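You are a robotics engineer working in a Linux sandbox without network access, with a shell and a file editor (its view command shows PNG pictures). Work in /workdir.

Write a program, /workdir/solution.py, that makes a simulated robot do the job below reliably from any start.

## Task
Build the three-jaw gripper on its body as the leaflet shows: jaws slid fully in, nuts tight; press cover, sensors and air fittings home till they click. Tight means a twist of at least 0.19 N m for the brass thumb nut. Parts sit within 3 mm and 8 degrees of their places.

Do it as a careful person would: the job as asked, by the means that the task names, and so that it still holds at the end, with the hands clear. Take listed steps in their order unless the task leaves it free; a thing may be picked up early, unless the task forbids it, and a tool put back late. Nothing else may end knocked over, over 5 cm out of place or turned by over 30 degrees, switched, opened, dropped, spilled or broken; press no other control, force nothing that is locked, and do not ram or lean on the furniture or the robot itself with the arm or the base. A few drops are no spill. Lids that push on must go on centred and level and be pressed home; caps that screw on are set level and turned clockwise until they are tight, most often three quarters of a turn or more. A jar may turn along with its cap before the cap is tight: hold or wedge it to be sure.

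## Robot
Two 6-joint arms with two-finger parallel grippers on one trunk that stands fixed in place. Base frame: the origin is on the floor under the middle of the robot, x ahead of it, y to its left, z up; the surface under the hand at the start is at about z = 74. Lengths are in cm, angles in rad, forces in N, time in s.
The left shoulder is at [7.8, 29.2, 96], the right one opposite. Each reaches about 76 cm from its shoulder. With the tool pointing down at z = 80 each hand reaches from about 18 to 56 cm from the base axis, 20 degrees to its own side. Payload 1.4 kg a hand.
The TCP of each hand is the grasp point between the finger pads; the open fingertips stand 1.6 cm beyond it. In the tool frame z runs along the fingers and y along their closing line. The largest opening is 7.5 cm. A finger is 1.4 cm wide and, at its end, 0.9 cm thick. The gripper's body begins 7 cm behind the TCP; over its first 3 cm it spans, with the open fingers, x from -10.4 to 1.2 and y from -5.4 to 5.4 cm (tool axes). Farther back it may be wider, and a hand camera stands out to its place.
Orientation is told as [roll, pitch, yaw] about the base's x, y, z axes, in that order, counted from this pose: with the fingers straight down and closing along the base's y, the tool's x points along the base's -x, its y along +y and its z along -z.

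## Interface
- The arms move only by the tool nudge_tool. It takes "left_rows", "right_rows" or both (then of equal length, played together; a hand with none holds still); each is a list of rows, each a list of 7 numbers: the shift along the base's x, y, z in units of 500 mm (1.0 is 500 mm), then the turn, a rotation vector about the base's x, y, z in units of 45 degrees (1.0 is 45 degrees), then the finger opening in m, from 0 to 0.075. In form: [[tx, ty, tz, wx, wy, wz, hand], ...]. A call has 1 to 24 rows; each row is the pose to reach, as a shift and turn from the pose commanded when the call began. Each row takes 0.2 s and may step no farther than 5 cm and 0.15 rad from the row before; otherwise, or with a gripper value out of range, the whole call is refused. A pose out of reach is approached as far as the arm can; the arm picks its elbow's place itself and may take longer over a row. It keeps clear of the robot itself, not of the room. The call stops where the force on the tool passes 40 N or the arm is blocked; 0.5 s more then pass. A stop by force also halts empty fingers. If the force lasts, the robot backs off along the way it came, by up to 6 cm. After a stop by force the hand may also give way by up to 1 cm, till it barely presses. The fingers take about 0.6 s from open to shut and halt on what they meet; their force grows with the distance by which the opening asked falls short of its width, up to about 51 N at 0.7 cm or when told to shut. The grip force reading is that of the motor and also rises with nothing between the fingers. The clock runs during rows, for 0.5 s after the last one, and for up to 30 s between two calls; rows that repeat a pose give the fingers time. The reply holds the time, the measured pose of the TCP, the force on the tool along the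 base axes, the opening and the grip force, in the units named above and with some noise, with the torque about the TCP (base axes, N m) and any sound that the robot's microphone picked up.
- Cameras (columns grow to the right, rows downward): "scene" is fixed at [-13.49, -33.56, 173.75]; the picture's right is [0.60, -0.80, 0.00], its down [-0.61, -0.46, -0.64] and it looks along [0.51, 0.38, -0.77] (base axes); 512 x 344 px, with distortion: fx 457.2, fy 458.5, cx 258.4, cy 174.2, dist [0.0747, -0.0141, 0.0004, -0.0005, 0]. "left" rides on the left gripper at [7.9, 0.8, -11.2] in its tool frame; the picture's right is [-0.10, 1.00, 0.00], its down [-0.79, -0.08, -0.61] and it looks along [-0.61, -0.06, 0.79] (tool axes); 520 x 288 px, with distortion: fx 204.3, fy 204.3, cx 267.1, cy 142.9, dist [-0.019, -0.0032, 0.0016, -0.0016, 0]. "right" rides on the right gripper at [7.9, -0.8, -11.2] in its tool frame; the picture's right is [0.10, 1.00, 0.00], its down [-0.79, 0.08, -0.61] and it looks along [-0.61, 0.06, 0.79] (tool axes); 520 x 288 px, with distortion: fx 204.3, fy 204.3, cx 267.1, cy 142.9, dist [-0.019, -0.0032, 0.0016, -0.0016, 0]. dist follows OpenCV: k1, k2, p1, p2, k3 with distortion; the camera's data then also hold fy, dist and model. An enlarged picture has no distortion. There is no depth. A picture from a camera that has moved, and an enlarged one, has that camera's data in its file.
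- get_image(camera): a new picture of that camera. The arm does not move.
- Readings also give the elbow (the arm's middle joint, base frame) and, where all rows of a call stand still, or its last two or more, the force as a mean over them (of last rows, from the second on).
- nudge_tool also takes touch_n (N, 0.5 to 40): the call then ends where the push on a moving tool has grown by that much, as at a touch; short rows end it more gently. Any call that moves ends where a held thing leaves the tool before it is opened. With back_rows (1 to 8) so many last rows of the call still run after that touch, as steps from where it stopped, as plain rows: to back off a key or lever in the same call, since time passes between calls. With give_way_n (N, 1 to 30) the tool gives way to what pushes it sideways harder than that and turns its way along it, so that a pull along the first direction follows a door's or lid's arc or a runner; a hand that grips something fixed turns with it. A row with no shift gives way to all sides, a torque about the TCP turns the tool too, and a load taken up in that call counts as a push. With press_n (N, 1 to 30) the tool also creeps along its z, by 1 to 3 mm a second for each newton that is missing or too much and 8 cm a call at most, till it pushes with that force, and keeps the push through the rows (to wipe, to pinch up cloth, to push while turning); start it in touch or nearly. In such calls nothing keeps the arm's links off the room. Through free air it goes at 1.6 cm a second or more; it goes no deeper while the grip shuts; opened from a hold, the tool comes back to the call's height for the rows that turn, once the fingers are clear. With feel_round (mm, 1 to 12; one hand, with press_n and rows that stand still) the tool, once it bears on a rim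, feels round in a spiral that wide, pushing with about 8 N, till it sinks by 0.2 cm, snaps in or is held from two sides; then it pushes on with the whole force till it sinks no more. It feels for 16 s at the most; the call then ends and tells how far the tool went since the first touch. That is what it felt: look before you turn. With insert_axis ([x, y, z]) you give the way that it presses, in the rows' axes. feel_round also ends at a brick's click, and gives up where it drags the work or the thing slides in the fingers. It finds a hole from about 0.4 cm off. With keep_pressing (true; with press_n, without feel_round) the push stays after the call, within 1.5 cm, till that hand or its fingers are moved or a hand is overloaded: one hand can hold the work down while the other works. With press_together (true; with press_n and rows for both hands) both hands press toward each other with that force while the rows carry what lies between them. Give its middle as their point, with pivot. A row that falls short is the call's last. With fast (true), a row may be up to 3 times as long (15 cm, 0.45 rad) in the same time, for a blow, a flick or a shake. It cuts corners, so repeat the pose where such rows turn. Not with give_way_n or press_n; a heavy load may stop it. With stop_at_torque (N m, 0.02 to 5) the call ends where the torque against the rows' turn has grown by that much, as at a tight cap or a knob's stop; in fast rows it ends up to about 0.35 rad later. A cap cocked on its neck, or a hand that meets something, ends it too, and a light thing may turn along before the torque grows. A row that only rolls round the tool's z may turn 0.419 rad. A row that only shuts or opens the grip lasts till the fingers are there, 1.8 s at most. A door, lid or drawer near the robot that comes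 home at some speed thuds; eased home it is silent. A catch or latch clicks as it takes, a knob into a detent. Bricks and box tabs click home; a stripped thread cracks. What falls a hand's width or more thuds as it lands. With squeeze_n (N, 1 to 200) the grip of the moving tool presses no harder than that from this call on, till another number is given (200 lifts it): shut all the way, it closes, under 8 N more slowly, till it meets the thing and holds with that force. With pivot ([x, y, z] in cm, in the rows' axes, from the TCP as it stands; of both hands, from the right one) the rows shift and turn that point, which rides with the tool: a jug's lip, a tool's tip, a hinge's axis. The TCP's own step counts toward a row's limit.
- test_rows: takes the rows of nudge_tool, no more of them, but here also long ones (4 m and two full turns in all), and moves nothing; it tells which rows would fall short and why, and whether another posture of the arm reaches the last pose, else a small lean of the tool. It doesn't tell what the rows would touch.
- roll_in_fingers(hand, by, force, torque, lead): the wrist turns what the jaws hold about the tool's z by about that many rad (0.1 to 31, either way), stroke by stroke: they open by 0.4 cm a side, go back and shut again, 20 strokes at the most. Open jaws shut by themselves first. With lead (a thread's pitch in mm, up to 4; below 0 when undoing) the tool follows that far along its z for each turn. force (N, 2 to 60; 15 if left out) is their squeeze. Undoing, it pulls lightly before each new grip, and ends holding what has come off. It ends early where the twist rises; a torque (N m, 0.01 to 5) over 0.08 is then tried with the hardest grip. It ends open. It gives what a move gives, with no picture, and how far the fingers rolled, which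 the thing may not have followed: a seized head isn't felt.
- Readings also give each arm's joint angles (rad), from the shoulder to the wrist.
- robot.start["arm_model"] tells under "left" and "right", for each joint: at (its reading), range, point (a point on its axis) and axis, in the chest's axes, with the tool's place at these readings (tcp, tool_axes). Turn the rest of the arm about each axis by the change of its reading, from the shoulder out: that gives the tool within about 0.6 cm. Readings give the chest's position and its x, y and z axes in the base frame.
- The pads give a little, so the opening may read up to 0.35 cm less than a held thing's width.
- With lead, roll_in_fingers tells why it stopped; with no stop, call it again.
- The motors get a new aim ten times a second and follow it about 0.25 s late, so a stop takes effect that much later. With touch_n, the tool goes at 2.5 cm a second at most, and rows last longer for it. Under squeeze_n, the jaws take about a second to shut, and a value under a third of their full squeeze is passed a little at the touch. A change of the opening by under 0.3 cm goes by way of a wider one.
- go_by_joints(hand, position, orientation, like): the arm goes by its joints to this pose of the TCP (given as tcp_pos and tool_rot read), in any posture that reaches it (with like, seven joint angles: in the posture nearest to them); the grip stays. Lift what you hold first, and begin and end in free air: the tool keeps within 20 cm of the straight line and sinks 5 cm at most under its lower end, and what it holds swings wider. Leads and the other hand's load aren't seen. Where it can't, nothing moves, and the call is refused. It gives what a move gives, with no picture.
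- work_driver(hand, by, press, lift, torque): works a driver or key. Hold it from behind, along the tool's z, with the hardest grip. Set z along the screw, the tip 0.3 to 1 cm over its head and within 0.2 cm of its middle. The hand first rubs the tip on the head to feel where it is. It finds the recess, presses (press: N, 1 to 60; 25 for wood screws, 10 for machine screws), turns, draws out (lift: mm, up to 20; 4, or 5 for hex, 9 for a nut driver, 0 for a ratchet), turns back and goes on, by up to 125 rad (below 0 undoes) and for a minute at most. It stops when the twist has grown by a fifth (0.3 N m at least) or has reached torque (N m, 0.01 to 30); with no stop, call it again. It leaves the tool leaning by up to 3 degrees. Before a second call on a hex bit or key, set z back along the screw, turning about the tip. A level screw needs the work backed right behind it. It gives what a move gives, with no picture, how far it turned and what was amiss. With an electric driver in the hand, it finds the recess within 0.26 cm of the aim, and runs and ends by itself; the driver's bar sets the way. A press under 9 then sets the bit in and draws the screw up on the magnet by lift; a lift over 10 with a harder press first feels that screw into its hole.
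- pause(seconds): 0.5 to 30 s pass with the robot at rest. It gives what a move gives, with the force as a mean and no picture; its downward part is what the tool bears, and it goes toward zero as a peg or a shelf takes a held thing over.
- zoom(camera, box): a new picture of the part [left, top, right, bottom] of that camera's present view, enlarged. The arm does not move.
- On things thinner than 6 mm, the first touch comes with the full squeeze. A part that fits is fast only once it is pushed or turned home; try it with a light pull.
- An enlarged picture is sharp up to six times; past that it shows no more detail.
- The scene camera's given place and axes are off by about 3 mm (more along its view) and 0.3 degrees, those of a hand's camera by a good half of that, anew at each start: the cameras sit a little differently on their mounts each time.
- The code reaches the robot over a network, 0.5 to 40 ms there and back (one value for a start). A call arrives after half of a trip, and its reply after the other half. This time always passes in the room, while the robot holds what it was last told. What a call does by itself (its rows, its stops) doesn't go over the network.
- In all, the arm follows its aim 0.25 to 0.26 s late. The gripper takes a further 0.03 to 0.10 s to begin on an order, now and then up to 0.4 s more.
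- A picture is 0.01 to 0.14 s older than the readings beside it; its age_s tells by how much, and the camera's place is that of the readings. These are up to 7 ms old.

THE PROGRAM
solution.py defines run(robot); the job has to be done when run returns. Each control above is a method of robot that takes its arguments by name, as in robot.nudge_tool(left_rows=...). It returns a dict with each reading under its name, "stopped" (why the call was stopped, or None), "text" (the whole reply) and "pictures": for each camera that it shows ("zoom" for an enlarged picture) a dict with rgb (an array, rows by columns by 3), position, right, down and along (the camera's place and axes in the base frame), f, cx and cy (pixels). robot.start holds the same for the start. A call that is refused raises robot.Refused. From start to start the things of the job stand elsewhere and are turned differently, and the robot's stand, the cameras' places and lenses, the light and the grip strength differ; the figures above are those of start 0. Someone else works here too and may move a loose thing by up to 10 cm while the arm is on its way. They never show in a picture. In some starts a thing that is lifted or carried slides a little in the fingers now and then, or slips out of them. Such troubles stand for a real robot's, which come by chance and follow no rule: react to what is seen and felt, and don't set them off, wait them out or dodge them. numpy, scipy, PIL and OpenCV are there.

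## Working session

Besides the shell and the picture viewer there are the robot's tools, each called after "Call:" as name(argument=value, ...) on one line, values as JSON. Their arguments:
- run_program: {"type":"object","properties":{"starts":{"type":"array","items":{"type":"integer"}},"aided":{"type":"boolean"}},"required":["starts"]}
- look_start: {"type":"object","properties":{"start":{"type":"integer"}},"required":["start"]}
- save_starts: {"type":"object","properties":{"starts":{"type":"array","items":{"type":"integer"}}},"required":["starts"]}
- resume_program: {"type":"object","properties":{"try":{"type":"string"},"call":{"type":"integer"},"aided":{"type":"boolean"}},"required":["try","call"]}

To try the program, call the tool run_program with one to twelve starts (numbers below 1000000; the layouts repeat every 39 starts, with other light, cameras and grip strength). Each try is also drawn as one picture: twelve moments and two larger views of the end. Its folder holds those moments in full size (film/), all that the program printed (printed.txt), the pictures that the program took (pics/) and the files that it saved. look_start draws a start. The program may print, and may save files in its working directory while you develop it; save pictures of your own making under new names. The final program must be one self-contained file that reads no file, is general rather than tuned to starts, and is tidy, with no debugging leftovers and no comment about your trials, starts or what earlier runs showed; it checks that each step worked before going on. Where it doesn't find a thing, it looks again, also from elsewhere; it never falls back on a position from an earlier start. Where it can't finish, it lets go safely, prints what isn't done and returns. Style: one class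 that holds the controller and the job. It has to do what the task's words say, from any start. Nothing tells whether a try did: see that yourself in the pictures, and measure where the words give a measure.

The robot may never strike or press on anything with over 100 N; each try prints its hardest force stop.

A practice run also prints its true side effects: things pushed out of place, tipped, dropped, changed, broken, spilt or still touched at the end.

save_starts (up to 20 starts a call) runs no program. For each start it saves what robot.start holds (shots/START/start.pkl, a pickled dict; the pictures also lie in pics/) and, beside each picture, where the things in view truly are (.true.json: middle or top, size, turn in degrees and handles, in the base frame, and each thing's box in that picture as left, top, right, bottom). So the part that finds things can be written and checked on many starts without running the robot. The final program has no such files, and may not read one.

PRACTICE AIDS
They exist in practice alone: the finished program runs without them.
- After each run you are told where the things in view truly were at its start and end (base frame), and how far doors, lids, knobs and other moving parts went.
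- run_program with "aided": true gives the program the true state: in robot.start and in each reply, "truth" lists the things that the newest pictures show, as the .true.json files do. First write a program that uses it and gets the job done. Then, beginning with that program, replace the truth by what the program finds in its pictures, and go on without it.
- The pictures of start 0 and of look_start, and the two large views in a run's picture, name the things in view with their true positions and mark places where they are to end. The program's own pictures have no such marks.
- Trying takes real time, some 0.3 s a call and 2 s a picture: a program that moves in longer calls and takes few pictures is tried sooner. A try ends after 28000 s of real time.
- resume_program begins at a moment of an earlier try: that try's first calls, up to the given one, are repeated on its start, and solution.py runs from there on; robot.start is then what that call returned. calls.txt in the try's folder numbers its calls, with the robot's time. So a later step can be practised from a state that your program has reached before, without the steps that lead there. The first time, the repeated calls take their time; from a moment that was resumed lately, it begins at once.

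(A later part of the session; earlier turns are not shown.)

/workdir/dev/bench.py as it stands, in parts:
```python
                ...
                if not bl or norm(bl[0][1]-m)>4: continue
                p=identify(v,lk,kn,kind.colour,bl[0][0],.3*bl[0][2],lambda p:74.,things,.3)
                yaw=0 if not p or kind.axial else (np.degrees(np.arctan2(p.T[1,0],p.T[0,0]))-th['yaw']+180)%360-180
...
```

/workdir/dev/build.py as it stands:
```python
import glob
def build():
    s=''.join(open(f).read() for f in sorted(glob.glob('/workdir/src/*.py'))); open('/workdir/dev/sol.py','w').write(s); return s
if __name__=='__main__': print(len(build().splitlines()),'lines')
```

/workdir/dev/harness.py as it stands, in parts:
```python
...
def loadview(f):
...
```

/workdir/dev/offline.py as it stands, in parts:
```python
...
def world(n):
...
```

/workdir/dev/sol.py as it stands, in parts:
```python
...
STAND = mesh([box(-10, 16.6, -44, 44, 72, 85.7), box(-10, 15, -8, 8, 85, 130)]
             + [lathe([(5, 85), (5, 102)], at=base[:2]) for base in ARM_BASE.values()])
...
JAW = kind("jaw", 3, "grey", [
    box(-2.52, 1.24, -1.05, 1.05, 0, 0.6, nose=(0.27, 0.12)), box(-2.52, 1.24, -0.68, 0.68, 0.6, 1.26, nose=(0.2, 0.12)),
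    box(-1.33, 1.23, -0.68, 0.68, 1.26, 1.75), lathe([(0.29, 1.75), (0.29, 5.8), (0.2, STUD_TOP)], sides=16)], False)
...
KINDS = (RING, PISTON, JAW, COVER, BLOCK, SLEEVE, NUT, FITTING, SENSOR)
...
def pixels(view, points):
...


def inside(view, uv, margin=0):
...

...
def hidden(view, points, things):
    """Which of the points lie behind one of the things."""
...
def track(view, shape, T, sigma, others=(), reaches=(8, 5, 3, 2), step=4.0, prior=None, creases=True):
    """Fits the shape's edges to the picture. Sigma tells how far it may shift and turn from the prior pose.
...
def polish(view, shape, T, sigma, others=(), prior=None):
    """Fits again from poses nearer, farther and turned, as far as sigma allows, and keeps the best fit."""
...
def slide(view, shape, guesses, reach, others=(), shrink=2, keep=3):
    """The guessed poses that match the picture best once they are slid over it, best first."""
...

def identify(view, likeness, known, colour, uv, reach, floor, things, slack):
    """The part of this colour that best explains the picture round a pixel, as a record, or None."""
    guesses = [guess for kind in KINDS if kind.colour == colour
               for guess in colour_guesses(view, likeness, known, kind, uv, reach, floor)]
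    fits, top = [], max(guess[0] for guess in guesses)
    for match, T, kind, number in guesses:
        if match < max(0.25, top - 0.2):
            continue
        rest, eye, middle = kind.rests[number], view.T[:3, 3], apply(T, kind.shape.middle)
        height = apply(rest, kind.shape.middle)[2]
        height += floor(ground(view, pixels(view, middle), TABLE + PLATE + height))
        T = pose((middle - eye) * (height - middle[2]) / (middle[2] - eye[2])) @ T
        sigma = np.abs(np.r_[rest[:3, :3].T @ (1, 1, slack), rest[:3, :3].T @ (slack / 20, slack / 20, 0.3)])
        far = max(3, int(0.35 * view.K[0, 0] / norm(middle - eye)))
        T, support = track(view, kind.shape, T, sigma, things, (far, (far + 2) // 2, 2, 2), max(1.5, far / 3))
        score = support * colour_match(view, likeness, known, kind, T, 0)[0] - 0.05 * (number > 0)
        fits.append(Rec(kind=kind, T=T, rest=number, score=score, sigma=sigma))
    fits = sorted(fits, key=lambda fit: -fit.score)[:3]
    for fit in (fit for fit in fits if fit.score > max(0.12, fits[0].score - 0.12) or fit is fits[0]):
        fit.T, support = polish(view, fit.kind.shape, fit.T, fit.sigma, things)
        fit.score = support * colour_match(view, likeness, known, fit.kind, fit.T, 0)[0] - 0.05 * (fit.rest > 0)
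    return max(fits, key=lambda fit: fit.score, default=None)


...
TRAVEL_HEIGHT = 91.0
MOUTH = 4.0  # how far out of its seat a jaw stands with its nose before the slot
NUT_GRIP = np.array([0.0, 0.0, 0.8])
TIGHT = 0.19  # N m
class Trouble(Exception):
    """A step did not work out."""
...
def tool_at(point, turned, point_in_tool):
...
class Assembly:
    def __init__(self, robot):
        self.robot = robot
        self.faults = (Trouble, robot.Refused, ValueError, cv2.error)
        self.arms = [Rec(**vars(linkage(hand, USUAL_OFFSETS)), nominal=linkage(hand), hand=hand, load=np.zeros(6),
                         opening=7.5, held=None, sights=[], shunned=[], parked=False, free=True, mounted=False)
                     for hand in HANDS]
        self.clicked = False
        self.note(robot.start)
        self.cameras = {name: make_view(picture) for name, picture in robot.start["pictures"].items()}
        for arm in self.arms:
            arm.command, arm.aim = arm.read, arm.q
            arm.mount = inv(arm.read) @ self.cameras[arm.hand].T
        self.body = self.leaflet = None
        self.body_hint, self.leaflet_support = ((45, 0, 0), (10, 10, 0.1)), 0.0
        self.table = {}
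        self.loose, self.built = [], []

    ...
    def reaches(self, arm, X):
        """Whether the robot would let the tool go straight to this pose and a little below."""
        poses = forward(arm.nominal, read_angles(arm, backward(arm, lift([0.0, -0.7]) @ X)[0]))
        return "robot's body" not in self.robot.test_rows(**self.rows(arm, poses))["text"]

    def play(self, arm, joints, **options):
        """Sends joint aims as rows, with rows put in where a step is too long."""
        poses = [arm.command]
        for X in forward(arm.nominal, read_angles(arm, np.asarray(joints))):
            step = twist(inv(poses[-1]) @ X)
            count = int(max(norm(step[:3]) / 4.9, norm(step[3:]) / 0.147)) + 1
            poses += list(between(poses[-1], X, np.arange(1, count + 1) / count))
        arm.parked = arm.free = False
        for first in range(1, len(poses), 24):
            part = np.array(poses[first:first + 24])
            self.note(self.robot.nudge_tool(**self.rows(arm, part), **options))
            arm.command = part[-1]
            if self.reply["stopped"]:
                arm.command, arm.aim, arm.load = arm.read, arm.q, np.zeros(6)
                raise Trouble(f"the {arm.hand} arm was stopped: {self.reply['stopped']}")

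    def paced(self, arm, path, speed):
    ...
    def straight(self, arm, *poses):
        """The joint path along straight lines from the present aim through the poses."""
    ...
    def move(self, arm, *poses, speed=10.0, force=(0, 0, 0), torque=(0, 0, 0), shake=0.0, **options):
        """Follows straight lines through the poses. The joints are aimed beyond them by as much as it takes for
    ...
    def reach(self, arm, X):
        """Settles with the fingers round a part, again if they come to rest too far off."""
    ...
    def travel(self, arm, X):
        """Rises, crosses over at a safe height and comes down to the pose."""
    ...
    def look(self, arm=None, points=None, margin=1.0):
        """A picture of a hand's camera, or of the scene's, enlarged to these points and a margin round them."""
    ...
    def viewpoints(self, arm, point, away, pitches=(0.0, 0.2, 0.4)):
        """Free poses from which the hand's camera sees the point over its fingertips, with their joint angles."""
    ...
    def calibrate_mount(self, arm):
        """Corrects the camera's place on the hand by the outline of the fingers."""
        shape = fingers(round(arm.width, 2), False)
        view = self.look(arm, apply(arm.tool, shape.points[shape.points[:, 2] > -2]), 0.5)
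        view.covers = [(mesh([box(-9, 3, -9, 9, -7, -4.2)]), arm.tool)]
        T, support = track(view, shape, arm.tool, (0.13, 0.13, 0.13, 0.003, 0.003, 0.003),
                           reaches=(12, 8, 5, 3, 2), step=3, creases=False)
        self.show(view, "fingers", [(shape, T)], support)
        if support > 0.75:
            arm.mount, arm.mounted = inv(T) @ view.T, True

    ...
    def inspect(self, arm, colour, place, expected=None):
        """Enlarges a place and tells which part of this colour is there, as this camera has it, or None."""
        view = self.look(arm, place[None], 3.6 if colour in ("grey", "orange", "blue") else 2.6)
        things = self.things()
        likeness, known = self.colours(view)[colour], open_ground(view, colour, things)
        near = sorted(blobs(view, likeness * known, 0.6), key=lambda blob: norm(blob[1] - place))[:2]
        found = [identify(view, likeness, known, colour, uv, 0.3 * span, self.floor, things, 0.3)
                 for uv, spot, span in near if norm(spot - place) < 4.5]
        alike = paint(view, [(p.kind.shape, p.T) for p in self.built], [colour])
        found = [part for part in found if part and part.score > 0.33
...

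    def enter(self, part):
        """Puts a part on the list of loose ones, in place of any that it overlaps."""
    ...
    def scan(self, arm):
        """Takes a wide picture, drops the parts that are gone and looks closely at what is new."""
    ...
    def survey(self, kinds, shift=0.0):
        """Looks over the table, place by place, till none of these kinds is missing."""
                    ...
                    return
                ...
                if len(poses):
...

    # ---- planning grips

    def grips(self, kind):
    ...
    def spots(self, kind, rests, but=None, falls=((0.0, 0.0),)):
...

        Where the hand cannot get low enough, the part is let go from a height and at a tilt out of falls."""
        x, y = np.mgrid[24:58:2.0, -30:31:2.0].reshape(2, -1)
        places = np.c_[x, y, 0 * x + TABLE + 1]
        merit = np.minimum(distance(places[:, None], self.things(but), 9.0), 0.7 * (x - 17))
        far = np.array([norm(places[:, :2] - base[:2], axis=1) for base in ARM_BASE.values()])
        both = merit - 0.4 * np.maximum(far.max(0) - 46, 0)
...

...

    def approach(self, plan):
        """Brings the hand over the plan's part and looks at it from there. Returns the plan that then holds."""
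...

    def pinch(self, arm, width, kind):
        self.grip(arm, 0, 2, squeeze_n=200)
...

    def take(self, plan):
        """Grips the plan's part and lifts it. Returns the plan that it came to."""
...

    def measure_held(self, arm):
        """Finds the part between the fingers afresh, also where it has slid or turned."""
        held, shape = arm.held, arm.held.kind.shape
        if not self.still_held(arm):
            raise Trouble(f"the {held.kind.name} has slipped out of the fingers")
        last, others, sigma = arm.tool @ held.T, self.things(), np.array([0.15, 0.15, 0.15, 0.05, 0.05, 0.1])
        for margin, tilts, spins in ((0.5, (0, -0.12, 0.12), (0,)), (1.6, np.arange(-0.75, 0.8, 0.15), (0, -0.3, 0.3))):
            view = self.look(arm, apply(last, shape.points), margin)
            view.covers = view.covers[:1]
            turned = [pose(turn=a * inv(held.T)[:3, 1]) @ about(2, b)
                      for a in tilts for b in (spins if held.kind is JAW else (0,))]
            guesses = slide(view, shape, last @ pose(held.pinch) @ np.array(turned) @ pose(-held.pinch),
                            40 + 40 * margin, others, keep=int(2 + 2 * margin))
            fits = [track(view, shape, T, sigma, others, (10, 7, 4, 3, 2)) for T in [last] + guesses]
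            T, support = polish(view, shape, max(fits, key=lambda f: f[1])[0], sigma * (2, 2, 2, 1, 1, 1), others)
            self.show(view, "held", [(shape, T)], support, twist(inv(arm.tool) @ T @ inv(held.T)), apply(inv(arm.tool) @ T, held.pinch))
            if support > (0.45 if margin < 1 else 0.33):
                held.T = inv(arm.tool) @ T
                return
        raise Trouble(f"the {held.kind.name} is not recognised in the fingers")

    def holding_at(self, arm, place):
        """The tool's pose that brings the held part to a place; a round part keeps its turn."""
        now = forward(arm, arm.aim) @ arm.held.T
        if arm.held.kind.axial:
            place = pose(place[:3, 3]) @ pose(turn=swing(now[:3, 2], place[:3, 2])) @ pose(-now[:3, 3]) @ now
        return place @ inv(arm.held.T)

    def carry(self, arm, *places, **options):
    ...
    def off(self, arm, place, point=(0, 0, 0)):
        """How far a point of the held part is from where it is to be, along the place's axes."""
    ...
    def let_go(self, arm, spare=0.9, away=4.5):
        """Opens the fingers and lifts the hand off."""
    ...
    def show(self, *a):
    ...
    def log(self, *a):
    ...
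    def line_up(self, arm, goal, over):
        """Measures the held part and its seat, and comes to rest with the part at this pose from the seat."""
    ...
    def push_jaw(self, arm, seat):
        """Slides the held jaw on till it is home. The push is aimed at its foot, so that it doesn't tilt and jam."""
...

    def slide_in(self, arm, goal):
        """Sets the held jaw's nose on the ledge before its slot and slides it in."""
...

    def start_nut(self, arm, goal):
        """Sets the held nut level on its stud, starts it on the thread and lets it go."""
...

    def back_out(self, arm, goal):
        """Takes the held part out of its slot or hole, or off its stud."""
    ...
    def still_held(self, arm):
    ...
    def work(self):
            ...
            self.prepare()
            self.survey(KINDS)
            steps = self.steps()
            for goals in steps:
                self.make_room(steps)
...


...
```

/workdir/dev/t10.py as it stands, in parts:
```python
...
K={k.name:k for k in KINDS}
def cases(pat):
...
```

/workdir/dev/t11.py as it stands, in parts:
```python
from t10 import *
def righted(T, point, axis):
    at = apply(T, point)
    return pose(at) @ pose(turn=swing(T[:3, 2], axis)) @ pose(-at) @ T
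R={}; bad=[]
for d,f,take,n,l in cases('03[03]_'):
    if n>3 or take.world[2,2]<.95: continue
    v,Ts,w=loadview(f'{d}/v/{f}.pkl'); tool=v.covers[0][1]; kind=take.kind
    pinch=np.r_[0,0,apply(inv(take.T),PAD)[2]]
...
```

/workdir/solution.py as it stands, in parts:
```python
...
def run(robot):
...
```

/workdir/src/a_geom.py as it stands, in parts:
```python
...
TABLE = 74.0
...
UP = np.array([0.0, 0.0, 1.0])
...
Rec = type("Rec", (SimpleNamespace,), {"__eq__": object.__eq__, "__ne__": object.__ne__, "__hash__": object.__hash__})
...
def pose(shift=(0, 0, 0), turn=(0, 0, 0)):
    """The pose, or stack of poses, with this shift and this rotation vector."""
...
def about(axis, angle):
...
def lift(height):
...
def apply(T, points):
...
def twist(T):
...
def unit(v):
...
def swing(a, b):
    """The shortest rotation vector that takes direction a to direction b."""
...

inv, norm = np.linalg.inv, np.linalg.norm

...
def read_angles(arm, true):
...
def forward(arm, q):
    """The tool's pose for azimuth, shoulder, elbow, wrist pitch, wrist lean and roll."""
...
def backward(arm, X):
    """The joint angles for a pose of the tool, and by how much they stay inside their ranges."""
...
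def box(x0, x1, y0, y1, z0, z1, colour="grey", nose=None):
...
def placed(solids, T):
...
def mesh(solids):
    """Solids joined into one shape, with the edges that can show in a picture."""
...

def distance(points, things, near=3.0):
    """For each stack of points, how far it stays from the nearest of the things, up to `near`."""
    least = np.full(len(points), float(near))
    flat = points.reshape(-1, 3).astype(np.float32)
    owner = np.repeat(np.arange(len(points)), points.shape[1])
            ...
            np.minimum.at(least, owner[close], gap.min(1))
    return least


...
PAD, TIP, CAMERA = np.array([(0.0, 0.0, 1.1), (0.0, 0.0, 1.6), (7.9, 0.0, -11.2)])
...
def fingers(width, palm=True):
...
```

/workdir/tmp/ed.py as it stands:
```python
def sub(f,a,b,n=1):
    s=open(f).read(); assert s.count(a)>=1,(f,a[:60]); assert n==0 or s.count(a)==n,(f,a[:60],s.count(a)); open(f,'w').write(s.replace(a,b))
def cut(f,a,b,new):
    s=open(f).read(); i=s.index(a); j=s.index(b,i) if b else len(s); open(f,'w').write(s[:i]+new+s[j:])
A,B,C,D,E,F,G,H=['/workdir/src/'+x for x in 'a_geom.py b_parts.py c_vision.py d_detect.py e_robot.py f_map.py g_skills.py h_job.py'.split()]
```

View /workdir/tmp/m.png

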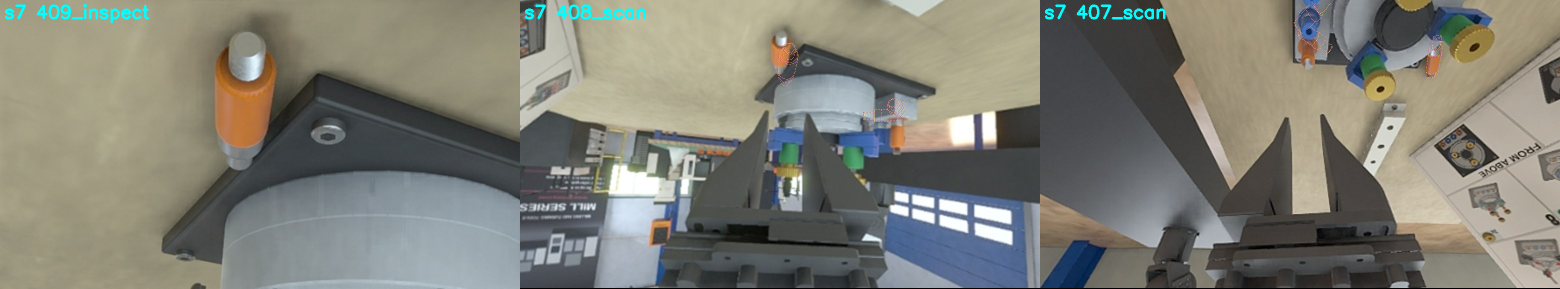

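```bash
cd /workdir/tmp; cat > p8.py <<'EOF'
from ed import *
# geometry helper
sub(A,'''inv, norm = np.linalg.inv''','''def righted(T, point, axis):
    """The pose turned about a point of its own, so that its z lies along the axis."""
    at = apply(T, point)
    return pose(at) @ pose(turn=swing(T[:3, 2], axis)) @ pose(-at) @ T


inv, norm = np.linalg.inv''')
# identify: lying parts may be propped up
sub(D,'''rest[:3, :3].T @ (slack / 20, slack / 20, 0.3)])''','''rest[:3, :3].T @ (tilt, tilt, 0.3)])''')
sub(D,'''        sigma = np.abs(np.r_[rest[:3, :3].T @ (1, 1, slack),''','''        tilt = 0.06 if number else 0.012
        sigma = np.abs(np.r_[rest[:3, :3].T @ (1, 1, 0.3),''')
sub(D,'floor, things, slack):','floor, things):'); sub(F,'self.floor, things, 0.3)','self.floor, things)')
# shortfall
sub(E,'''            arm.command = part[-1]
''','''            arm.command = part[-1]
            if "out of reach" in self.reply["text"] and norm(arm.command[:3, 3] - arm.read[:3, 3]) > 0.7:
                self.log("SHORT", self.reply["text"].split("out of reach")[1][:120])
                arm.command, arm.aim, arm.load = arm.read, arm.q, np.zeros(6)
''')
sub(E,'''        """Whether the robot would let the tool go straight to this pose and a little below."""
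        poses = forward(arm.nominal, read_angles(arm, backward(arm, lift([0.0, -0.7]) @ X)[0]))''','''        """Whether the robot would let the tool go straight to this pose and a little below."""
        poses = forward(arm.nominal, read_angles(arm, self.straight(arm, lift(-0.7) @ X)))''')
# mount
cut(E,'        shape = fingers(round(arm.width, 2), False)','        self.show(view, "fingers"','''        shape, ray = fingers(7.5, False), unit(-CAMERA)
        view = self.look(arm, apply(arm.tool, shape.points[shape.points[:, 2] > -2]), 0.5)
        view.covers = [(mesh([box(-9, 3, -9, 9, -7, -4.2)]), arm.tool)]
        guesses = slide(view, shape, arm.tool @ pose(np.linspace(-0.5, 0.5, 5)[:, None] * ray), 24, keep=5)
        T, support = max((track(view, shape, T, [0.17] * 3 + [0.003] * 3, (), (6, 4, 3, 2, 2), 3, arm.tool, False)
                          for T in [arm.tool, *guesses]), key=lambda fit: fit[1])
''')
sub(E,'        self.table = {}\n','        self.table, self.field = {}, None\n')
# spots on the table
sub(F,'''        x, y = np.mgrid[24:58:2.0, -30:31:2.0].reshape(2, -1)
        places = np.c_[x, y, 0 * x + TABLE + 1]
        merit = np.minimum(distance(places[:, None], self.things(but), 9.0), 0.7 * (x - 17))
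''','''        places = np.array([(x, y, TABLE + 1) for x in range(24, 60, 2) for y in range(-36, 37, 2)
                           if cv2.pointPolygonTest(self.field, (x, y), True) > -0.5])
        merit = np.minimum(distance(places[:, None], self.things(but), 9.0), 0.7 * (places[:, 0] - 17))
''')
sub(F,'''    # ---- planning grips
''','''    def mark_field(self):
        """Notes the area that the things stand in. Only there is the table known to be."""
        corners = [apply(T, shape.points)[:, :2] for shape, T in self.things() if shape is not STAND]
        self.field = cv2.convexHull(np.vstack(corners).astype(np.float32))

    # ---- planning grips
''')
sub(H,'''            self.survey(KINDS)
''','''            self.survey(KINDS)
            self.mark_field()
''')
cut(F,'    def approach(self, plan):','    def pinch(self','''    def vantage(self, arm, part, hover, used):
        """The hovering pose, or else another, from which the camera looks down on all of the part. Poses near the
        used ones are avoided."""
        middle, whole = apply(part.T, part.kind.shape.middle), self.cameras[arm.hand]
        points = (apply(part.T, part.kind.shape.points) - middle) * 1.2 + middle
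        points, things = points[::len(points) // 40 + 1], self.things(part)
        others = [X for away in (19, 23) for X in self.viewpoints(arm, middle, away, (-0.4, -0.1, 0.2, 0.45))[0]]

        def merit(X):
            view = Rec(T=X @ arm.mount, K=whole.K, size=whole.size)
            covers = [(fingers(round(arm.opening, 1)), X), *things]
            shown = (inside(view, pixels(view, points), 12) & ~hidden(view, points, covers)).mean()
            ray = unit(view.T[:3, 3] - middle)
            alike = max([norm(ray - unit(apply(P, CAMERA) - middle)) < 0.35 for P in used], default=0)
            return (min(shown, 0.85) - 1.5 * max(0.66 - ray[2], ray[2] - 0.96, 0) - 0.4 * alike + 0.08 * (X is hover)
                    - 0.02 * norm(X[:3, :3] - hover[:3, :3]))

        return max([hover, *others], key=merit)

    def find_again(self, arm, part, hover):
        """Looks at a listed part from close by, from up to three sides. Returns it as it lies now."""
        kind, used = part.kind, []
        for _ in range(3):
            used.append(self.vantage(arm, part, hover, used))
            self.travel(arm, used[-1])
            self.scan(arm)
            near = [(norm(apply(p.T, kind.shape.middle) - apply(part.T, kind.shape.middle)), p)
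                    for p in self.loose if p.kind is kind]
            away, listed = min(near, key=lambda pair: pair[0], default=(np.inf, None))
            if away < 12:
                part = listed
                self.loose.remove(listed)
            seen = self.inspect(arm, kind.colour, apply(part.T, kind.shape.middle), kind)
            if seen and self.enter(seen).kind is kind:
                for other in [p for p in self.loose if p is not seen and norm(p.T[:2, 3] - seen.T[:2, 3]) < 7]:
                    again = self.inspect(arm, other.kind.colour, apply(other.T, other.kind.shape.middle), other.kind)
                    if again and again.kind is other.kind and norm(again.T[:3, 3] - other.T[:3, 3]) < 1.5:
                        other.T = again.T
                return seen
        raise Trouble(f"the {kind.name} is no longer where it was")

    def over(self, plan, gap):
        """The plan's gripping pose, lifted till the fingers' pads are this far over the part."""
        top = apply(plan.part.T, plan.part.kind.shape.points)[:, 2].max()
        return lift(max(gap, top + gap - apply(plan.take, PAD)[2])) @ plan.take

    def approach(self, plan):
        """Looks at the plan's part again and brings the hand over it. Returns the plan that then holds."""
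        for _ in range(3):
            arm, kind = plan.arm, plan.part.kind
            self.grip(arm, plan.width + 1.2)
            part = self.find_again(arm, plan.part, self.over(plan, 4.0))
            plan = self.plan([part], [plan.goal], plan)
            if plan is None:
                raise Trouble(f"the {kind.name} cannot be gripped as planned")
            if plan.arm is arm:
                arm.opening, hover = min(plan.width + 1.2, 7.5), self.over(plan, 4.0)
                away = twist(inv(arm.tool) @ hover)
                (self.move if norm(away[:3]) < 3.5 and norm(away[3:]) < 0.5 else self.travel)(arm, hover)
                if self.reaches(arm, plan.take):
                    return plan
                arm.shunned.append(plan.take)
                raise Trouble(f"the robot's stand is in the way to the {kind.name}")
        raise Trouble(f"no steady view of the {kind.name}")

    def refit(self, arm, part, slack):
        """The pose of a part that lies between or before the open fingers, as the hand's camera now has it."""
        shape, things, upright = part.kind.shape, self.things(part), part.T[2, 2] > 0.995
        last, tilt = (righted(part.T, shape.middle, UP), 0.004) if upright else (part.T, 0.04)
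        view = self.look(arm, apply(last, shape.points), 0.5)
        sigma = np.r_[[slack] * 3, np.abs(last[:3, :3].T @ (tilt, tilt, 0.05))]
        fits = [track(view, shape, T, sigma, things, (10, 6, 4, 3, 2), prior=last)
                for T in [last] + slide(view, shape, [last], 50, things)]
        T, support = polish(view, shape, max(fits, key=lambda fit: fit[1])[0], sigma, things, last)
        self.show(view, "between", [(shape, T)], support, T[:3, 3] - last[:3, 3], twist(inv(last) @ T)[3:])
        if support < 0.3:
            self.loose = [p for p in self.loose if p is not part]
            raise Trouble(f"the {part.kind.name} has been moved")
        return T

    def close_on(self, plan):
        """Comes down round the plan's part, aiming anew on the way, and shuts the fingers on it."""
        arm, part, kind = plan.arm, plan.part, plan.part.kind
        pinch = apply(inv(part.T) @ plan.take, PAD)
        self.move(arm, self.over(plan, 1.3), speed=6)
        part.T = self.refit(arm, part, 0.3)
        aim = tool_at(apply(part.T, pinch), plan.take, PAD)
        self.move(arm, pose((aim[:3, 3] - plan.take[:3, 3]) * (1, 1, 0)) @ forward(arm, arm.aim), lift(0.5) @ aim, speed=5)
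        self.reach(arm, aim)
        held = inv(arm.tool) @ self.refit(arm, part, 0.1)
        self.pinch(arm, plan.width, kind)
        held = pose((0, -apply(held, pinch)[1], 0)) @ righted(held, pinch, held[:3, 2] * (1, 0, 1))
        arm.held = Rec(kind=kind, T=held, width=plan.width, pinch=pinch)

''')
cut(F,'    def measure_held(self, arm):','    def holding_at','''    def measure_held(self, arm):
        """Finds the part between the fingers afresh. It counts as tilted in them only where that fits clearly better."""
        held = arm.held
        if not self.still_held(arm):
            raise Trouble(f"the {held.kind.name} has slipped out of the fingers")
        grip = pose(held.pinch, np.arctan2(-held.T[1, 0], held.T[1, 1]) * UP)
        shape, last = mesh(placed(held.kind.shape.solids, inv(grip))), arm.tool @ held.T @ grip
        others, (firm, free) = self.things(), np.array([(0.2, 0.1, 0.2, 0.003, 0.004, 0.06), (0.3, 0.15, 0.3, 0.01, 0.08, 0.1)])
        for margin, tilts, spins in ((0.6, (0, -0.12, 0.12), (0,)), (1.6, np.arange(-0.75, 0.8, 0.15), (0, -0.3, 0.3))):
            view = self.look(arm, apply(last, shape.points), margin)
            view.covers = view.covers[:1]
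            turned = [last @ about(1, a) @ about(2, b) for a in tilts for b in (spins if held.kind is JAW else (0,))]
            guesses = slide(view, shape, turned, 50 + 40 * margin, others, keep=int(2 + 2 * margin))
            fits = [track(view, shape, T, free, others, (10, 7, 4, 3, 2)) for T in [last] + guesses]
            tilted = polish(view, shape, max(fits, key=lambda fit: fit[1])[0], free, others)
            slid = righted(tilted[0], np.zeros(3), last[:3, 2])
            T, support = max([polish(view, shape, T, firm, others) for T in (last, slid)], key=lambda fit: fit[1])
            if tilted[1] > support + 0.06:
                T, support = tilted
            self.show(view, "held", [(shape, T)], support, tilted[1], twist(inv(last) @ T), (inv(arm.tool) @ T)[:3, 3])
            if support > (0.48 if margin < 1 else 0.33) and abs((inv(arm.tool) @ T)[1, 3]) < 0.4:
                held.T = inv(arm.tool) @ T @ inv(grip)
                return
        raise Trouble(f"the {held.kind.name} is not recognised in the fingers")

''')
sub(F,'''            place = pose(place[:3, 3]) @ pose(turn=swing(now[:3, 2], place[:3, 2])) @ pose(-now[:3, 3]) @ now
''','''            place = pose(place[:3, 3] - now[:3, 3]) @ righted(now, np.zeros(3), place[:3, 2])
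''')
cut(G,'    def slide_in(self, arm, goal):','    def start_nut','''    def wriggle(self, arm, aim, force):
        """Sways and rolls the held jaw about an aim under a light push, so that its nose finds the slot."""
        t = np.linspace(0, 4 * np.pi, 40)
        sway = pose(np.c_[0 * t, 0.4 * np.sin(t), 0.15 * np.sin(2.5 * t)], np.c_[0.02 * np.sin(t / 2), 0 * t, 0 * t])
        self.carry(arm, *aim @ sway, speed=1.4, force=aim[:3, :3] @ force)

    def slide_in(self, arm, goal):
        """Sets the held jaw's nose against the body over its slot, lets it down on the ledge and slides it in."""
        for rolls in ((0, 0), (0, 0.03, -0.03), (0, -0.05, 0.05)):
            seat, aside = self.line_up(arm, goal, pose((MOUTH + 0.2, 0, 0.7))), 0.0
            for out in (MOUTH, FACE):
                self.carry(arm, seat @ pose((out, aside, 0.6)), speed=1.5, shake=0.6)
                aside -= 0.6 * np.clip(self.off(arm, seat, NOSE)[1], -0.4, 0.4)
            self.carry(arm, seat @ pose((FACE, aside, -0.2)), speed=1.5, force=seat[:3, :3] @ (-0.5, 0, -2))
            self.log("land", self.off(arm, seat, NOSE), twist(inv(seat) @ arm.tool @ arm.held.T)[3:])
            for k, roll in enumerate((None, *rolls)):
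                aim, force = seat @ pose((FACE - 0.9, aside, -0.1), (roll or 0, 0, 0)), (-1.5, 0, -1.5 - 0.5 * k)
                if roll is None:
                    self.carry(arm, aim, speed=1.5, force=seat[:3, :3] @ force)
                else:
                    self.wriggle(arm, aim, force)
                self.log("nose", roll, self.off(arm, seat, NOSE), twist(inv(seat) @ arm.tool @ arm.held.T)[3:])
                if self.off(arm, seat, NOSE)[0] < FACE - 0.55:
                    break
            self.measure_held(arm)
            if self.off(arm, seat, NOSE)[0] < FACE - 0.55:
                self.push_jaw(arm, seat)
                self.let_go(arm, 1.0)
                return
            self.back_out(arm, goal)
        raise Trouble("the jaw does not enter its slot")

''')
sub(E,'''MOUTH = 4.0  # how far out of its seat a jaw stands with its nose before the slot
''','''MOUTH, FACE = 4.0, 3.5  # how far out of its seat a jaw stands with its nose before the slot, and at it
NOSE = (-2.5, 0.0, 0.0)
''')
EOF
python3 p8.py; cd ..; sed -i 's/things,\.3)/things)/' dev/bench.py; sed -i "s/    return s\$/    s.mark_field(); return s/" dev/offline.py; python3 dev/build.py; cd dev; (timeout 550 python3 offline.py 7 13 > ../tmp/o1.txt 2>&1 &) ; timeout 550 python3 bench.py 033_start7 033_start13 033_start38; cat ../tmp/o1.txt
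```

```text
1877 lines
nut 59 70 61 59 76 60 61 70 59 49 58 14 53 77 77 63 63 61 51 69
sleeve 77 73 73 74 79 83 76 71 82 79 68 71 71 50 59
sensor 45 59 58 39 12 53 52
cover 72 68 62 53
block 86 76 76 68 79 83 83 76 70 77 69 65 72 47 80
piston 73 59 64 76 58 67 67 72 43 48 63
ring 65 70 60 59 57 65
jaw 69 71 70 56 57 61 55 68 56 55 47 51 58 50 52
73.20391898599999
7: body 39,11 n=16 RIN l1.3/12 PIS l2.3/-15 JAW l0.7/12 l0.7/18 l2.6/-25 COV l1.8/12 BLO l0.8/5 l1.0/5 l1.1/5 SLE l0.6/18 r0.7/24 l0.9/12 NUT r0.7/18 (39|35) l0.8/24 (40|21) l1.4/18 (40|23) FIT ? ? SEN r5.7/45 ? [81s]
```

```bash
cd /workdir; cat tmp/o1.txt | tail -1; for d in runs/030_* runs/033_*; do echo $d $(tail -1 $d/printed.txt) $(tail -1 $d/log.txt | cut -c1-14); done; nproc; env | grep -i thread; python3 -c "
import numpy as np,cv2; print(cv2.getNumThreads()); np.show_config()" | grep -i -A3 "blas\"" | head; which py-spy
```

```text
13: body 55,0 n=16 RIN l1.8/30 PIS r2.7/30 JAW l0.9/24 l1.1/30 l5.4/42* l1.6/42 COV r3.5/48 BLO l1.2/24 l2.7/42 l4.8/30* r1.3/24 SLE r0.9/30 l1.1/36 r1.4/42 NUT r0.9/30 (21|24) l1.0/30 (25|20) r1.5/42 (14|16) FIT ? ? SEN r0.6/18 ? [44s]
runs/030_start0 real 3587 cpu 479 [1395 2355s] S
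runs/030_start1 real 4470 cpu 783 [1786 2724s] T
runs/030_start12 real 3440 cpu 463 [1317 2179s] S
runs/030_start2 real 3188 cpu 479 [1298 2018s] S
runs/033_start1 real 2892 cpu 729 [1042 1819s] S
runs/033_start13 real 841 cpu 203 [255 444s] v/1
runs/033_start26 real 2632 cpu 853 [967 1606s] pl
runs/033_start27 real 784 cpu 244 [169 351s] v/1
runs/033_start35 real 562 cpu 148 [112 212s] v/0
runs/033_start38 real 945 cpu 239 [274 508s] v/1
runs/033_start4 real 441 cpu 105 [93 169s] v/06
runs/033_start7 real 2576 cpu 666 [843 1555s] v/
2
    "blas": {
      "name": "scipy-openblas",
      "found": true,
      "version": "0.3.30",
      "detection method": "pkgconfig",
--
      "pc file directory": "/project/.openblas"
    },
    "lapack": {
      "name": "scipy-openblas",
numpy/__config__.py:155: UserWarning: Install `pyyaml` for better output
  warnings.warn("Install `pyyaml` for better output", stacklevel=1)
which: no py-spy in (/usr/local/sbin:/usr/local/bin:/usr/sbin:/usr/bin:/sbin:/bin)
```

```bash
cd /workdir/dev; cat > t15.py <<'EOF'
from t10 import *
import cProfile,pstats,itertools
from offline import world
cs=list(cases('033_start1'))[::9][:8]
s=world(1); s.loose=[]
def go():
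  for d,f,take,n,l in cs:
    v,Ts,w=loadview(f'{d}/v/{f}.pkl'); tool=v.covers[0][1]; s.body=w.body; s.built=[Rec(kind=K[k],T=T) for k,T in w.built]
    pinch=np.r_[0,0,apply(inv(take.T),PAD)[2]]; Hd=righted(take.T,pinch,take.T[:3,2]*(1,0,1)); Hd=pose((0,-apply(Hd,pinch)[1],0))@Hd
    arm=Rec(tool=tool,width=take.width,held=Rec(kind=take.kind,T=Hd,pinch=pinch,width=take.width))
    s.look=lambda *a:v; s.show=lambda v,t,th,*a:print(f,take.kind.name,*a)
    t0=time.process_time(); s.measure_held(arm); print(round(time.process_time()-t0,2))
cProfile.run('go()','/workdir/tmp/prof'); pstats.Stats('/workdir/tmp/prof').sort_stats('tottime').print_stats(12)
EOF
OPENBLAS_NUM_THREADS=1 python3 t15.py | cut -c1-170 | grep -v '^$'; python3 t15.py | grep -E "^[0-9.]+$" | tr '\n' ' '
```

```text
076_held ring 0.682205080986023 0.6815477013587952 [ 0.006 -0.004 -0.     0.002 -0.001 -0.025] [ 0.245 -0.004  0.992]
0.67
103_held jaw 0.7709639072418213 0.7568668127059937 [-0.013  0.014  0.023 -0.001  0.001 -0.002] [-0.078  0.014  1.094]
1.01
118_held jaw 0.7956052422523499 0.7924425005912781 [ 0.099  0.015 -0.151 -0.001 -0.    -0.013] [-0.151  0.015  1.288]
0.97
147_held jaw 0.7212828993797302 0.726768434047699 [-0.035 -0.051  0.066 -0.     0.003  0.007] [-0.025 -0.051  1.039]
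0.91
169_held jaw 0.7692373394966125 0.7758665084838867 [-0.012 -0.034 -0.001 -0.001 -0.001  0.01 ] [ 0.093 -0.034  1.07 ]
0.57
184_held jaw 0.6679795384407043 0.6680309176445007 [-0.021 -0.043  0.006 -0.     0.     0.004] [ 0.1   -0.043  1.061]
1.04
217_held cover 0.6535176038742065 0.6529633402824402 [ 0.001 -0.004 -0.     0.001 -0.     0.001] [ 0.162 -0.004  1.064]
2.0
259_held block 0.7919979095458984 0.7811892628669739 [-0.008  0.015 -0.021  0.001  0.     0.011] [-0.204  0.015  1.102]
1.94
Mon Dec 21 17:00:35 2026    /workdir/tmp/prof
         3275593 function calls (3275521 primitive calls) in 9.168 seconds
   Ordered by: internal time
   List reduced from 246 to 12 due to restriction <12>
   ncalls  tottime  percall  cumtime  percall filename:lineno(function)
     1024    3.797    0.004    5.738    0.006 /workdir/dev/sol.py:379(hidden)
    58167    0.558    0.000    0.558    0.000 {method 'reduce' of 'numpy.ufunc' objects}
     3000    0.501    0.000    0.501    0.000 {remap}
     1000    0.500    0.001    1.196    0.001 /workdir/dev/sol.py:413(nearest_edges)
    44987    0.295    0.000    0.360    0.000 /workdir/dev/sol.py:42(apply)
      248    0.251    0.001    8.846    0.036 /workdir/dev/sol.py:431(track)
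     7072    0.140    0.000    0.286    0.000 /workdir/dev/sol.py:359(pixels)
     1024    0.122    0.000    6.123    0.006 /workdir/dev/sol.py:397(outline)
0.64 2.09 2.01 1.86 0.68 2.21 3.81 3.6 
```

```bash
cd /workdir/tmp; cat > p10.py <<'EOF'
from ed import *
cut(A,'    flat = points.reshape(-1, 3).astype','    return least','''    flat = np.ascontiguousarray(points.reshape(-1, 3).T, np.float32)
    for shape, T in things:
        corners = apply(T, shape.points)
        low, high = np.float32([corners.min(0) - near, corners.max(0) + near])[..., None]
        close = np.flatnonzero(((flat > low) & (flat < high)).all(0))
        if len(close):
            local, hull = np.float32(T[:3, :3].T @ (flat[:, close] - T[:3, 3:])), np.float32(shape.hull.T[..., None])
            x, y, z = np.abs(local[:, None] - hull[:3]) - hull[3:6]
            gap = box_distance(box_distance(x + hull[6], y + hull[6]) - hull[6], z)
            np.minimum.at(least, close // points.shape[1], gap.min(0).astype(float))
''')
sub(A,'def distance(points','''def box_distance(a, b):
    """The signed distance from a rectangle, for a point that lies this far beyond two of its sides."""
    return np.sqrt(np.maximum(a, 0) ** 2 + np.maximum(b, 0) ** 2) + np.minimum(np.maximum(a, b), 0)


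def distance(points''')
EOF
python3 p10.py; cd ..; python3 dev/build.py; cd dev; python3 t16.py | cut -c1-150 | grep -v '^$' | head -9; (python3 offline.py $(seq 0 19) > ../tmp/o1.txt 2>&1 &) ; timeout 560 python3 offline.py $(seq 20 38) > ../tmp/o2.txt 2>&1; sleep 15; cat ../tmp/o1.txt ../tmp/o2.txt | sed 's/FIT ? ? //'
```

```text
1885 lines
Mon Dec 21 17:01:27 2026    /workdir/tmp/prof
         320990 function calls (320906 primitive calls) in 0.926 seconds
   Ordered by: internal time
   List reduced from 190 to 7 due to restriction <7>
   ncalls  tottime  percall  cumtime  percall filename:lineno(function)
      564    0.250    0.000    0.497    0.001 /workdir/dev/sol.py:207(distance)
     9031    0.213    0.000    0.225    0.000 /workdir/dev/sol.py:42(apply)
    19590    0.087    0.000    0.087    0.000 {method 'reduce' of 'numpy.ufunc' objects}
      564    0.038    0.000    0.038    0.000 {built-in method numpy.ascontiguousarray}
0: body 49,5 n=16 RIN ROOM-nutl1.7/30* l1.4/24 PIS l1.4/12 JAW l0.7/18 l0.9/18 l1.1/30 COV l2.0/12 BLO l0.9/12 l1.2/24 l5.0/24* r1.5/18 SLE l0.7/18 r0.8/24 r1.3/36 NUT l0.7/18 (40|18) r0.8/24 (29|24) r1.4/36 (26|18) SEN l0.5/18 ? [2s]
1: body 45,9 n=16 RIN l1.6/24 PIS l1.1/5 JAW l0.7/12 l0.7/18 l1.5/30 COV l1.9/12 BLO l1.0/5 l1.0/18 l2.0/-5 SLE l0.6/18 r0.8/24 r1.1/36 NUT r0.8/24 (39|27) l1.3/36 (40|20) ? SEN l0.6/18 l0.9/24 [2s]
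2: body 49,10 n=16 RIN l1.3/24 PIS l3.0/30 JAW l0.6/18 l1.3/36 l4.6/36* l1.0/30 COV l1.8/12 BLO l0.9/12 l1.2/18 l1.2/12 SLE l0.7/18 l0.8/24 l0.9/30 NUT l0.7/18 (39|17) r1.1/30 (39|22) r1.6/42 (27|14) SEN r1.3/42 ? [2s]
3: body 49,15 n=16 RIN l1.3/24 PIS l1.1/5 JAW l0.6/12 l0.6/18 l0.9/24 COV l2.0/12 BLO l0.9/12 l1.0/5 l2.5/12 SLE l0.8/24 r1.3/36 l1.3/36 NUT l0.7/18 (40|10) l0.9/30 (39|19) l1.2/36 (38|5) SEN l1.0/30 ? [2s]
4: body 38,10 n=16 RIN l1.3/12 PIS l1.0/5 JAW l0.6/12 l0.7/12 l0.7/5 COV l1.7/12 BLO l0.9/12 l0.9/12 l1.0/18 SLE l0.6/18 l1.1/-5 l2.7/-25 NUT l0.6/18 (39|24) r0.7/18 (40|39) r1.0/24 (43|27) SEN l1.0/5 ? [2s]
5: body 49,0 n=16 RIN l1.4/24 PIS l4.4/36 JAW l0.8/18 l0.8/24 l4.5/30* l1.2/36 COV r3.7/45 BLO l1.0/18 l1.4/30 l4.3/12* r1.0/18 SLE l0.7/18 r0.8/24 l1.0/30 NUT r0.7/18 (23|35) r1.0/30 (37|23) r1.2/36 (24|21) SEN l0.6/18 ? [3s]
6: body 49,5 n=16 RIN l1.5/24 PIS l1.3/12 JAW l0.8/18 l1.1/30 l2.8/30 COV l2.0/12 BLO l1.2/24 l2.8/18 l4.2/12* l0.9/12 SLE l0.7/18 r0.8/24 r1.3/36 NUT l0.7/18 (39|19) l0.8/18 (29|25) r1.6/42 (23|19) SEN r0.6/18 ? [2s]
7: body 39,11 n=16 RIN l1.3/12 PIS l2.3/-15 JAW l0.7/12 l0.7/18 l2.6/-25 COV l1.8/12 BLO l0.8/5 l1.0/5 l1.1/5 SLE l0.6/18 r0.7/24 l0.9/12 NUT r0.7/18 (39|35) l0.8/24 (40|21) l1.4/18 (40|23) SEN r5.7/45 ? [3s]
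8: body 44,-5 n=16 RIN l1.5/24 PIS l1.6/18 JAW r0.6/12 l0.8/18 l1.5/36 COV r2.2/-15 BLO l1.0/18 l1.7/30 l4.4/-5* r0.8/12 SLE r0.6/18 r0.8/24 r0.8/18 NUT r0.6/12 (25|40) r0.7/18 (39|39) r0.8/24 (21|40) SEN l0.6/18 ? [3s]
9: body 44,11 n=16 RIN l1.2/12 PIS l1.1/5 JAW l0.6/12 l0.7/18 l1.0/18 COV l1.7/12 BLO l1.0/5 l1.1/12 l1.5/30 SLE l0.6/18 l0.7/18 r1.0/36 NUT l0.7/24 (40|26) l1.0/30 (39|19) r1.1/30 (39|19) SEN l0.5/12 ? [2s]
10: body 54,-5 n=16 RIN r2.1/30 PIS r2.1/24 JAW r1.0/30 r1.2/36 l2.4/58 COV l3.6/48 BLO l1.4/30 l3.4/48 l6.2/48* r1.2/24 SLE r0.8/24 r1.1/36 r1.1/30 NUT r0.8/24 (16|26) r0.9/30 (23|24) r1.5/42 (11|20) SEN r0.6/18 ? [2s]
11: body 45,5 n=16 RIN l1.3/24 PIS r1.5/18 JAW l0.6/18 l0.7/18 l0.9/24 COV l2.0/12 BLO l1.2/24 l1.2/18 l1.8/-5 SLE l0.6/18 r0.7/18 l1.0/30 NUT l0.6/18 (39|26) r0.8/18 (40|39) l0.9/30 (33|21) SEN r0.6/18 ? [2s]
12: body 44,1 n=16 RIN l1.4/24 PIS l1.2/5 JAW r0.7/12 l0.7/12 l4.4/30* l0.9/24 COV l1.7/12 BLO l1.1/24 l1.3/18 l4.1/12* l0.9/12 SLE r0.6/18 r0.9/24 r1.0/30 NUT r0.8/18 (38|39) l1.0/30 (39|29) r1.1/30 (29|25) SEN r0.5/12 ? [3s]
13: body 55,0 n=16 RIN l1.8/30 PIS r2.7/30 JAW l0.9/24 l1.1/30 l5.4/42* l1.6/42 COV r3.5/48 BLO l1.2/24 l2.7/42 l4.8/30* r1.3/24 SLE r0.9/30 l1.1/36 r1.4/42 NUT r0.9/30 (21|24) l1.0/30 (25|20) r1.5/42 (14|16) SEN r0.6/18 ? [2s]
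14: body 49,-1 n=16 RIN l1.4/24 PIS l5.9/42* r1.6/18 JAW l0.7/18 l0.9/24 l1.5/42 COV r3.6/45 BLO l1.0/18 l1.5/30 l4.4/24* r1.0/18 SLE r0.7/24 l0.7/24 r1.0/30 NUT r0.8/18 (24|37) r1.0/30 (30|27) NONE[ 78. -19.  74.] ? SEN r0.6/24 ? [2s]
15: body 44,10 n=16 RIN l1.4/24 PIS l1.5/18 JAW l0.6/12 l0.7/18 l0.8/18 COV l1.8/12 BLO l0.9/12 l1.0/12 l1.7/5 SLE l0.6/18 r0.8/24 r1.3/36 NUT l0.7/12 (39|19) l0.7/18 (39|27) l0.7/24 (39|20) SEN r1.0/36 ? [2s]
16: body 35,-1 n=16 RIN l5.0/30 PIS r1.4/-5 JAW l0.7/12 l1.1/12 l4.8/-5 COV l1.7/12 BLO l0.8/12 NONE[56. 15. 74.] NONE[26.  1. 74.] ? ? SLE r0.6/18 NONE[ 55. -28.  74.] NONE[ 58. -20.  74.] ? ? NUT r0.6/12 (39|40) r0.7/18 (39|39) NONE[ 47. -15.  74.] ? SEN l0.7/24 ? [3s]
17: body 39,-1 n=16 RIN l1.4/12 PIS l1.1/5 JAW l0.8/12 l0.9/5 l1.9/-15 COV l1.7/12 BLO l0.9/12 l1.0/12 l1.1/18 SLE l0.7/18 r0.7/18 r0.8/18 NUT r0.7/18 (39|39) r0.8/18 (39|39) r0.9/18 (39|39) SEN r0.6/18 ? [3s]
18: body 49,-4 n=16 RIN r1.3/24 PIS l2.0/24 JAW l0.8/18 l1.1/30 l1.3/36 COV r2.0/12 BLO l1.1/18 r1.9/36 l4.3/24* r0.9/12 SLE r0.7/18 r0.8/24 r1.0/30 NUT r0.9/30 (21|39) r1.2/36 (25|26) l2.1/48 (21|24) SEN r1.4/42 ? [1s]
19: body 46,10 n=16 RIN l1.3/12 PIS l1.2/5 JAW l0.6/12 l0.8/18 l1.0/18 COV l2.1/-15 BLO l0.9/12 l1.0/5 l4.2/12* l1.0/18 SLE l0.6/18 l0.9/30 r1.2/30 NUT l0.7/18 (39|20) r0.8/24 (39|23) l0.9/24 (39|18) SEN r0.9/30 ? [2s]
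20: body 49,10 n=16 RIN l1.4/24 PIS l2.3/24 JAW l0.7/18 l0.8/12 l2.2/42 COV l3.5/48 BLO l1.1/24 l1.2/5 l1.5/24 SLE l0.6/18 l0.8/24 r0.9/30 NUT l0.7/24 (39|17) r1.0/30 (39|22) l1.5/42 (29|14) SEN r0.7/24 ? [1s]
21: body 39,-12 n=16 RIN r2.3/-5 PIS r1.2/5 JAW r0.6/12 l1.1/30 r1.5/36 COV r1.7/12 BLO r0.9/12 r1.0/18 r1.9/-5 SLE r0.7/24 r0.8/18 r1.6/-15 NUT r0.7/18 (19|40) l0.8/24 (29|39) NONE[ 34. -19.  74.] ? SEN r0.7/18 ? [3s]
22: body 40,5 n=16 RIN l1.3/12 PIS l1.1/5 JAW l0.6/12 l0.7/18 l1.1/12 COV l1.7/12 BLO l0.8/12 l1.2/12 l2.0/5 SLE r0.7/18 r1.1/24 r1.8/-15 NUT l0.6/12 (39|27) r0.7/18 (39|39) l0.8/24 (39|26) SEN r0.8/24 ? [2s]
23: body 44,4 n=16 RIN l1.3/24 PIS l1.1/5 JAW l0.6/12 l0.7/18 l2.0/-5 COV r3.5/48 BLO l1.0/18 r1.0/12 l1.0/12 SLE l0.6/18 r0.7/18 r0.9/30 NUT r0.8/18 (39|39) l0.8/24 (40|25) r2.0/48 (34|23) SEN l0.5/18 ? [2s]
24: body 40,-5 n=16 RIN r1.4/24 PIS r2.1/-15 JAW l0.7/12 l0.8/24 l1.6/24 COV l1.8/12 BLO r1.0/18 l1.6/18 l4.3/5* l0.9/12 SLE l0.7/24 r1.6/-5 r2.8/-32 NUT r0.7/18 (30|39) r0.7/18 (39|40) r0.8/12 (27|39) SEN r0.8/12 ? [2s]
25: body 49,-5 n=16 RIN l1.6/24 PIS r1.4/12 JAW l0.8/24 l1.1/30 l4.3/24* r1.0/30 COV l3.5/48 BLO l1.3/24 r1.3/24 l4.4/30* r0.9/12 SLE r0.8/18 r0.9/30 r1.0/30 NUT r0.7/18 (22|39) r0.8/18 (24|29) r0.9/24 (19|26) SEN r0.6/12 ? [2s]
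26: body 55,-9 n=16 RIN l2.7/42 PIS r2.0/24 JAW r1.2/36 r1.4/36 l2.3/58 COV r2.3/-15 BLO l1.6/36 l4.2/12* r1.0/18 l5.9/48* r1.5/30 SLE r0.7/24 r0.9/30 r1.5/18 NUT r0.7/18 (10|30) r1.2/36 (18|24) r1.7/42 (0|19) SEN r0.6/18 ? [2s]
27: body 39,-5 n=16 RIN r1.3/24 PIS l5.7/53* r1.0/5 JAW l0.7/12 l0.8/24 l1.1/24 COV l1.7/12 BLO l0.9/12 l1.7/18 l4.3/18* r1.0/18 SLE l0.6/18 r0.7/12 l0.8/24 NUT r0.6/12 (31|40) r0.6/18 (39|40) r0.8/24 (26|39) SEN r0.7/12 ? [4s]
28: body 45,10 n=16 RIN l1.3/12 PIS l1.2/5 JAW l0.6/12 l0.7/12 l1.6/36 COV l1.8/12 BLO l0.9/12 l0.9/12 l4.6/30* l0.9/12 SLE l0.7/24 l0.7/24 r0.9/30 NUT l0.8/24 (40|24) l0.9/30 (39|19) r4.8/30 (39|21) SEN r0.7/24 ? [2s]
29: body 39,-5 n=16 RIN l1.4/24 PIS l2.0/24 JAW l0.7/18 r0.7/18 r0.8/18 COV l1.7/12 BLO l1.5/24 l2.0/5 l4.9/-15* r0.9/12 SLE r0.6/12 r0.7/18 r0.7/24 NUT r0.6/12 (34|40) r0.6/18 (39|39) r0.7/18 (27|39) SEN l0.6/18 ? [3s]
30: body 40,-10 n=16 RIN r1.6/12 PIS r1.5/18 JAW r0.7/12 r0.7/18 l1.2/30 COV r2.0/12 BLO r1.5/30 l2.4/36 l4.2/5* r0.9/12 SLE r0.6/18 r0.7/12 r2.1/-25 NUT r0.7/18 (38|40) r0.7/18 (20|39) r0.7/12 (24|43) SEN r0.6/12 ? [3s]
31: body 44,4 n=16 RIN l1.3/24 PIS l1.1/5 JAW l0.6/12 l0.7/18 l1.1/18 COV l1.8/12 BLO l0.9/12 l1.1/12 l4.7/24* l1.1/18 SLE l0.7/24 r0.7/24 r0.9/30 NUT l0.6/18 (40|25) r0.7/18 (39|39) l0.9/30 (35|23) SEN l0.8/24 ? [2s]
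32: body 44,-0 n=16 RIN ROOM-sensorr1.0/30* l1.6/24 PIS r1.3/5 JAW l0.7/12 r0.7/18 l1.0/24 COV l1.9/12 BLO l0.9/12 l1.3/24 l1.4/18 SLE r0.6/18 l0.6/18 r0.9/30 NUT r0.7/18 (30|40) r0.8/24 (39|33) r1.0/24 (26|26) SEN r0.5/12 ? [2s]
33: body 44,-0 n=16 RIN r1.3/24 PIS r1.2/5 JAW l0.7/12 l0.9/18 l0.9/30 COV l3.6/48 BLO l1.0/12 l1.6/18 l4.7/30* l1.2/24 SLE r0.6/18 r0.8/24 r0.9/24 NUT l0.7/18 (39|36) r0.7/18 (30|40) r0.9/24 (26|28) SEN r0.5/12 ? [3s]
34: body 44,-10 n=16 RIN r1.4/12 PIS l2.0/24 JAW l0.7/18 l1.1/30 l1.5/36 COV l3.5/48 BLO r0.9/12 r0.9/12 l1.5/18 SLE r0.6/18 r0.7/18 r1.3/36 NUT r0.6/12 (19|40) r0.9/30 (20|39) r1.0/18 (27|39) SEN r0.7/18 ? [2s]
35: body 39,5 n=16 RIN r2.5/12 PIS l1.0/5 JAW l0.7/12 l0.9/12 r1.0/30 COV l1.7/12 BLO l0.8/12 l0.9/12 l1.1/5 SLE l0.6/12 l0.7/24 l0.7/24 NUT r0.7/18 (40|39) r0.8/18 (39|35) r0.9/30 (39|28) SEN r4.2/45 ? [2s]
36: body 54,-10 n=16 RIN r1.3/24 PIS r2.8/30 JAW l1.2/30 r1.4/30 l2.4/58 COV r2.3/-15 BLO r1.3/30 r1.4/30 l1.8/36 SLE r0.7/24 r0.9/30 r1.0/24 NUT r0.7/18 (10|31) r0.8/24 (18|25) r1.8/30 (0|20) SEN r1.4/42 ? [1s]
37: body 44,11 n=16 RIN l1.4/24 PIS l1.0/5 JAW l0.7/12 l0.8/5 l1.3/24 COV l2.1/-15 BLO l0.9/12 l1.1/18 l0.9/5 SLE l0.6/18 l0.6/18 l0.7/24 NUT l0.7/18 (39|21) r0.8/24 (40|25) r1.2/36 (39|19) SEN r0.7/18 ? [2s]
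38: body 44,-5 n=16 RIN l1.4/24 PIS l1.5/18 JAW r0.7/18 r0.8/18 r1.2/36 COV l3.5/45 BLO r0.9/12 r1.3/30 l4.3/12* l1.0/18 SLE r0.6/18 r0.7/24 r0.9/30 NUT r0.6/18 (25|40) r0.7/18 (39|39) r0.9/18 (21|38) SEN r0.5/18 ? [2s]
```

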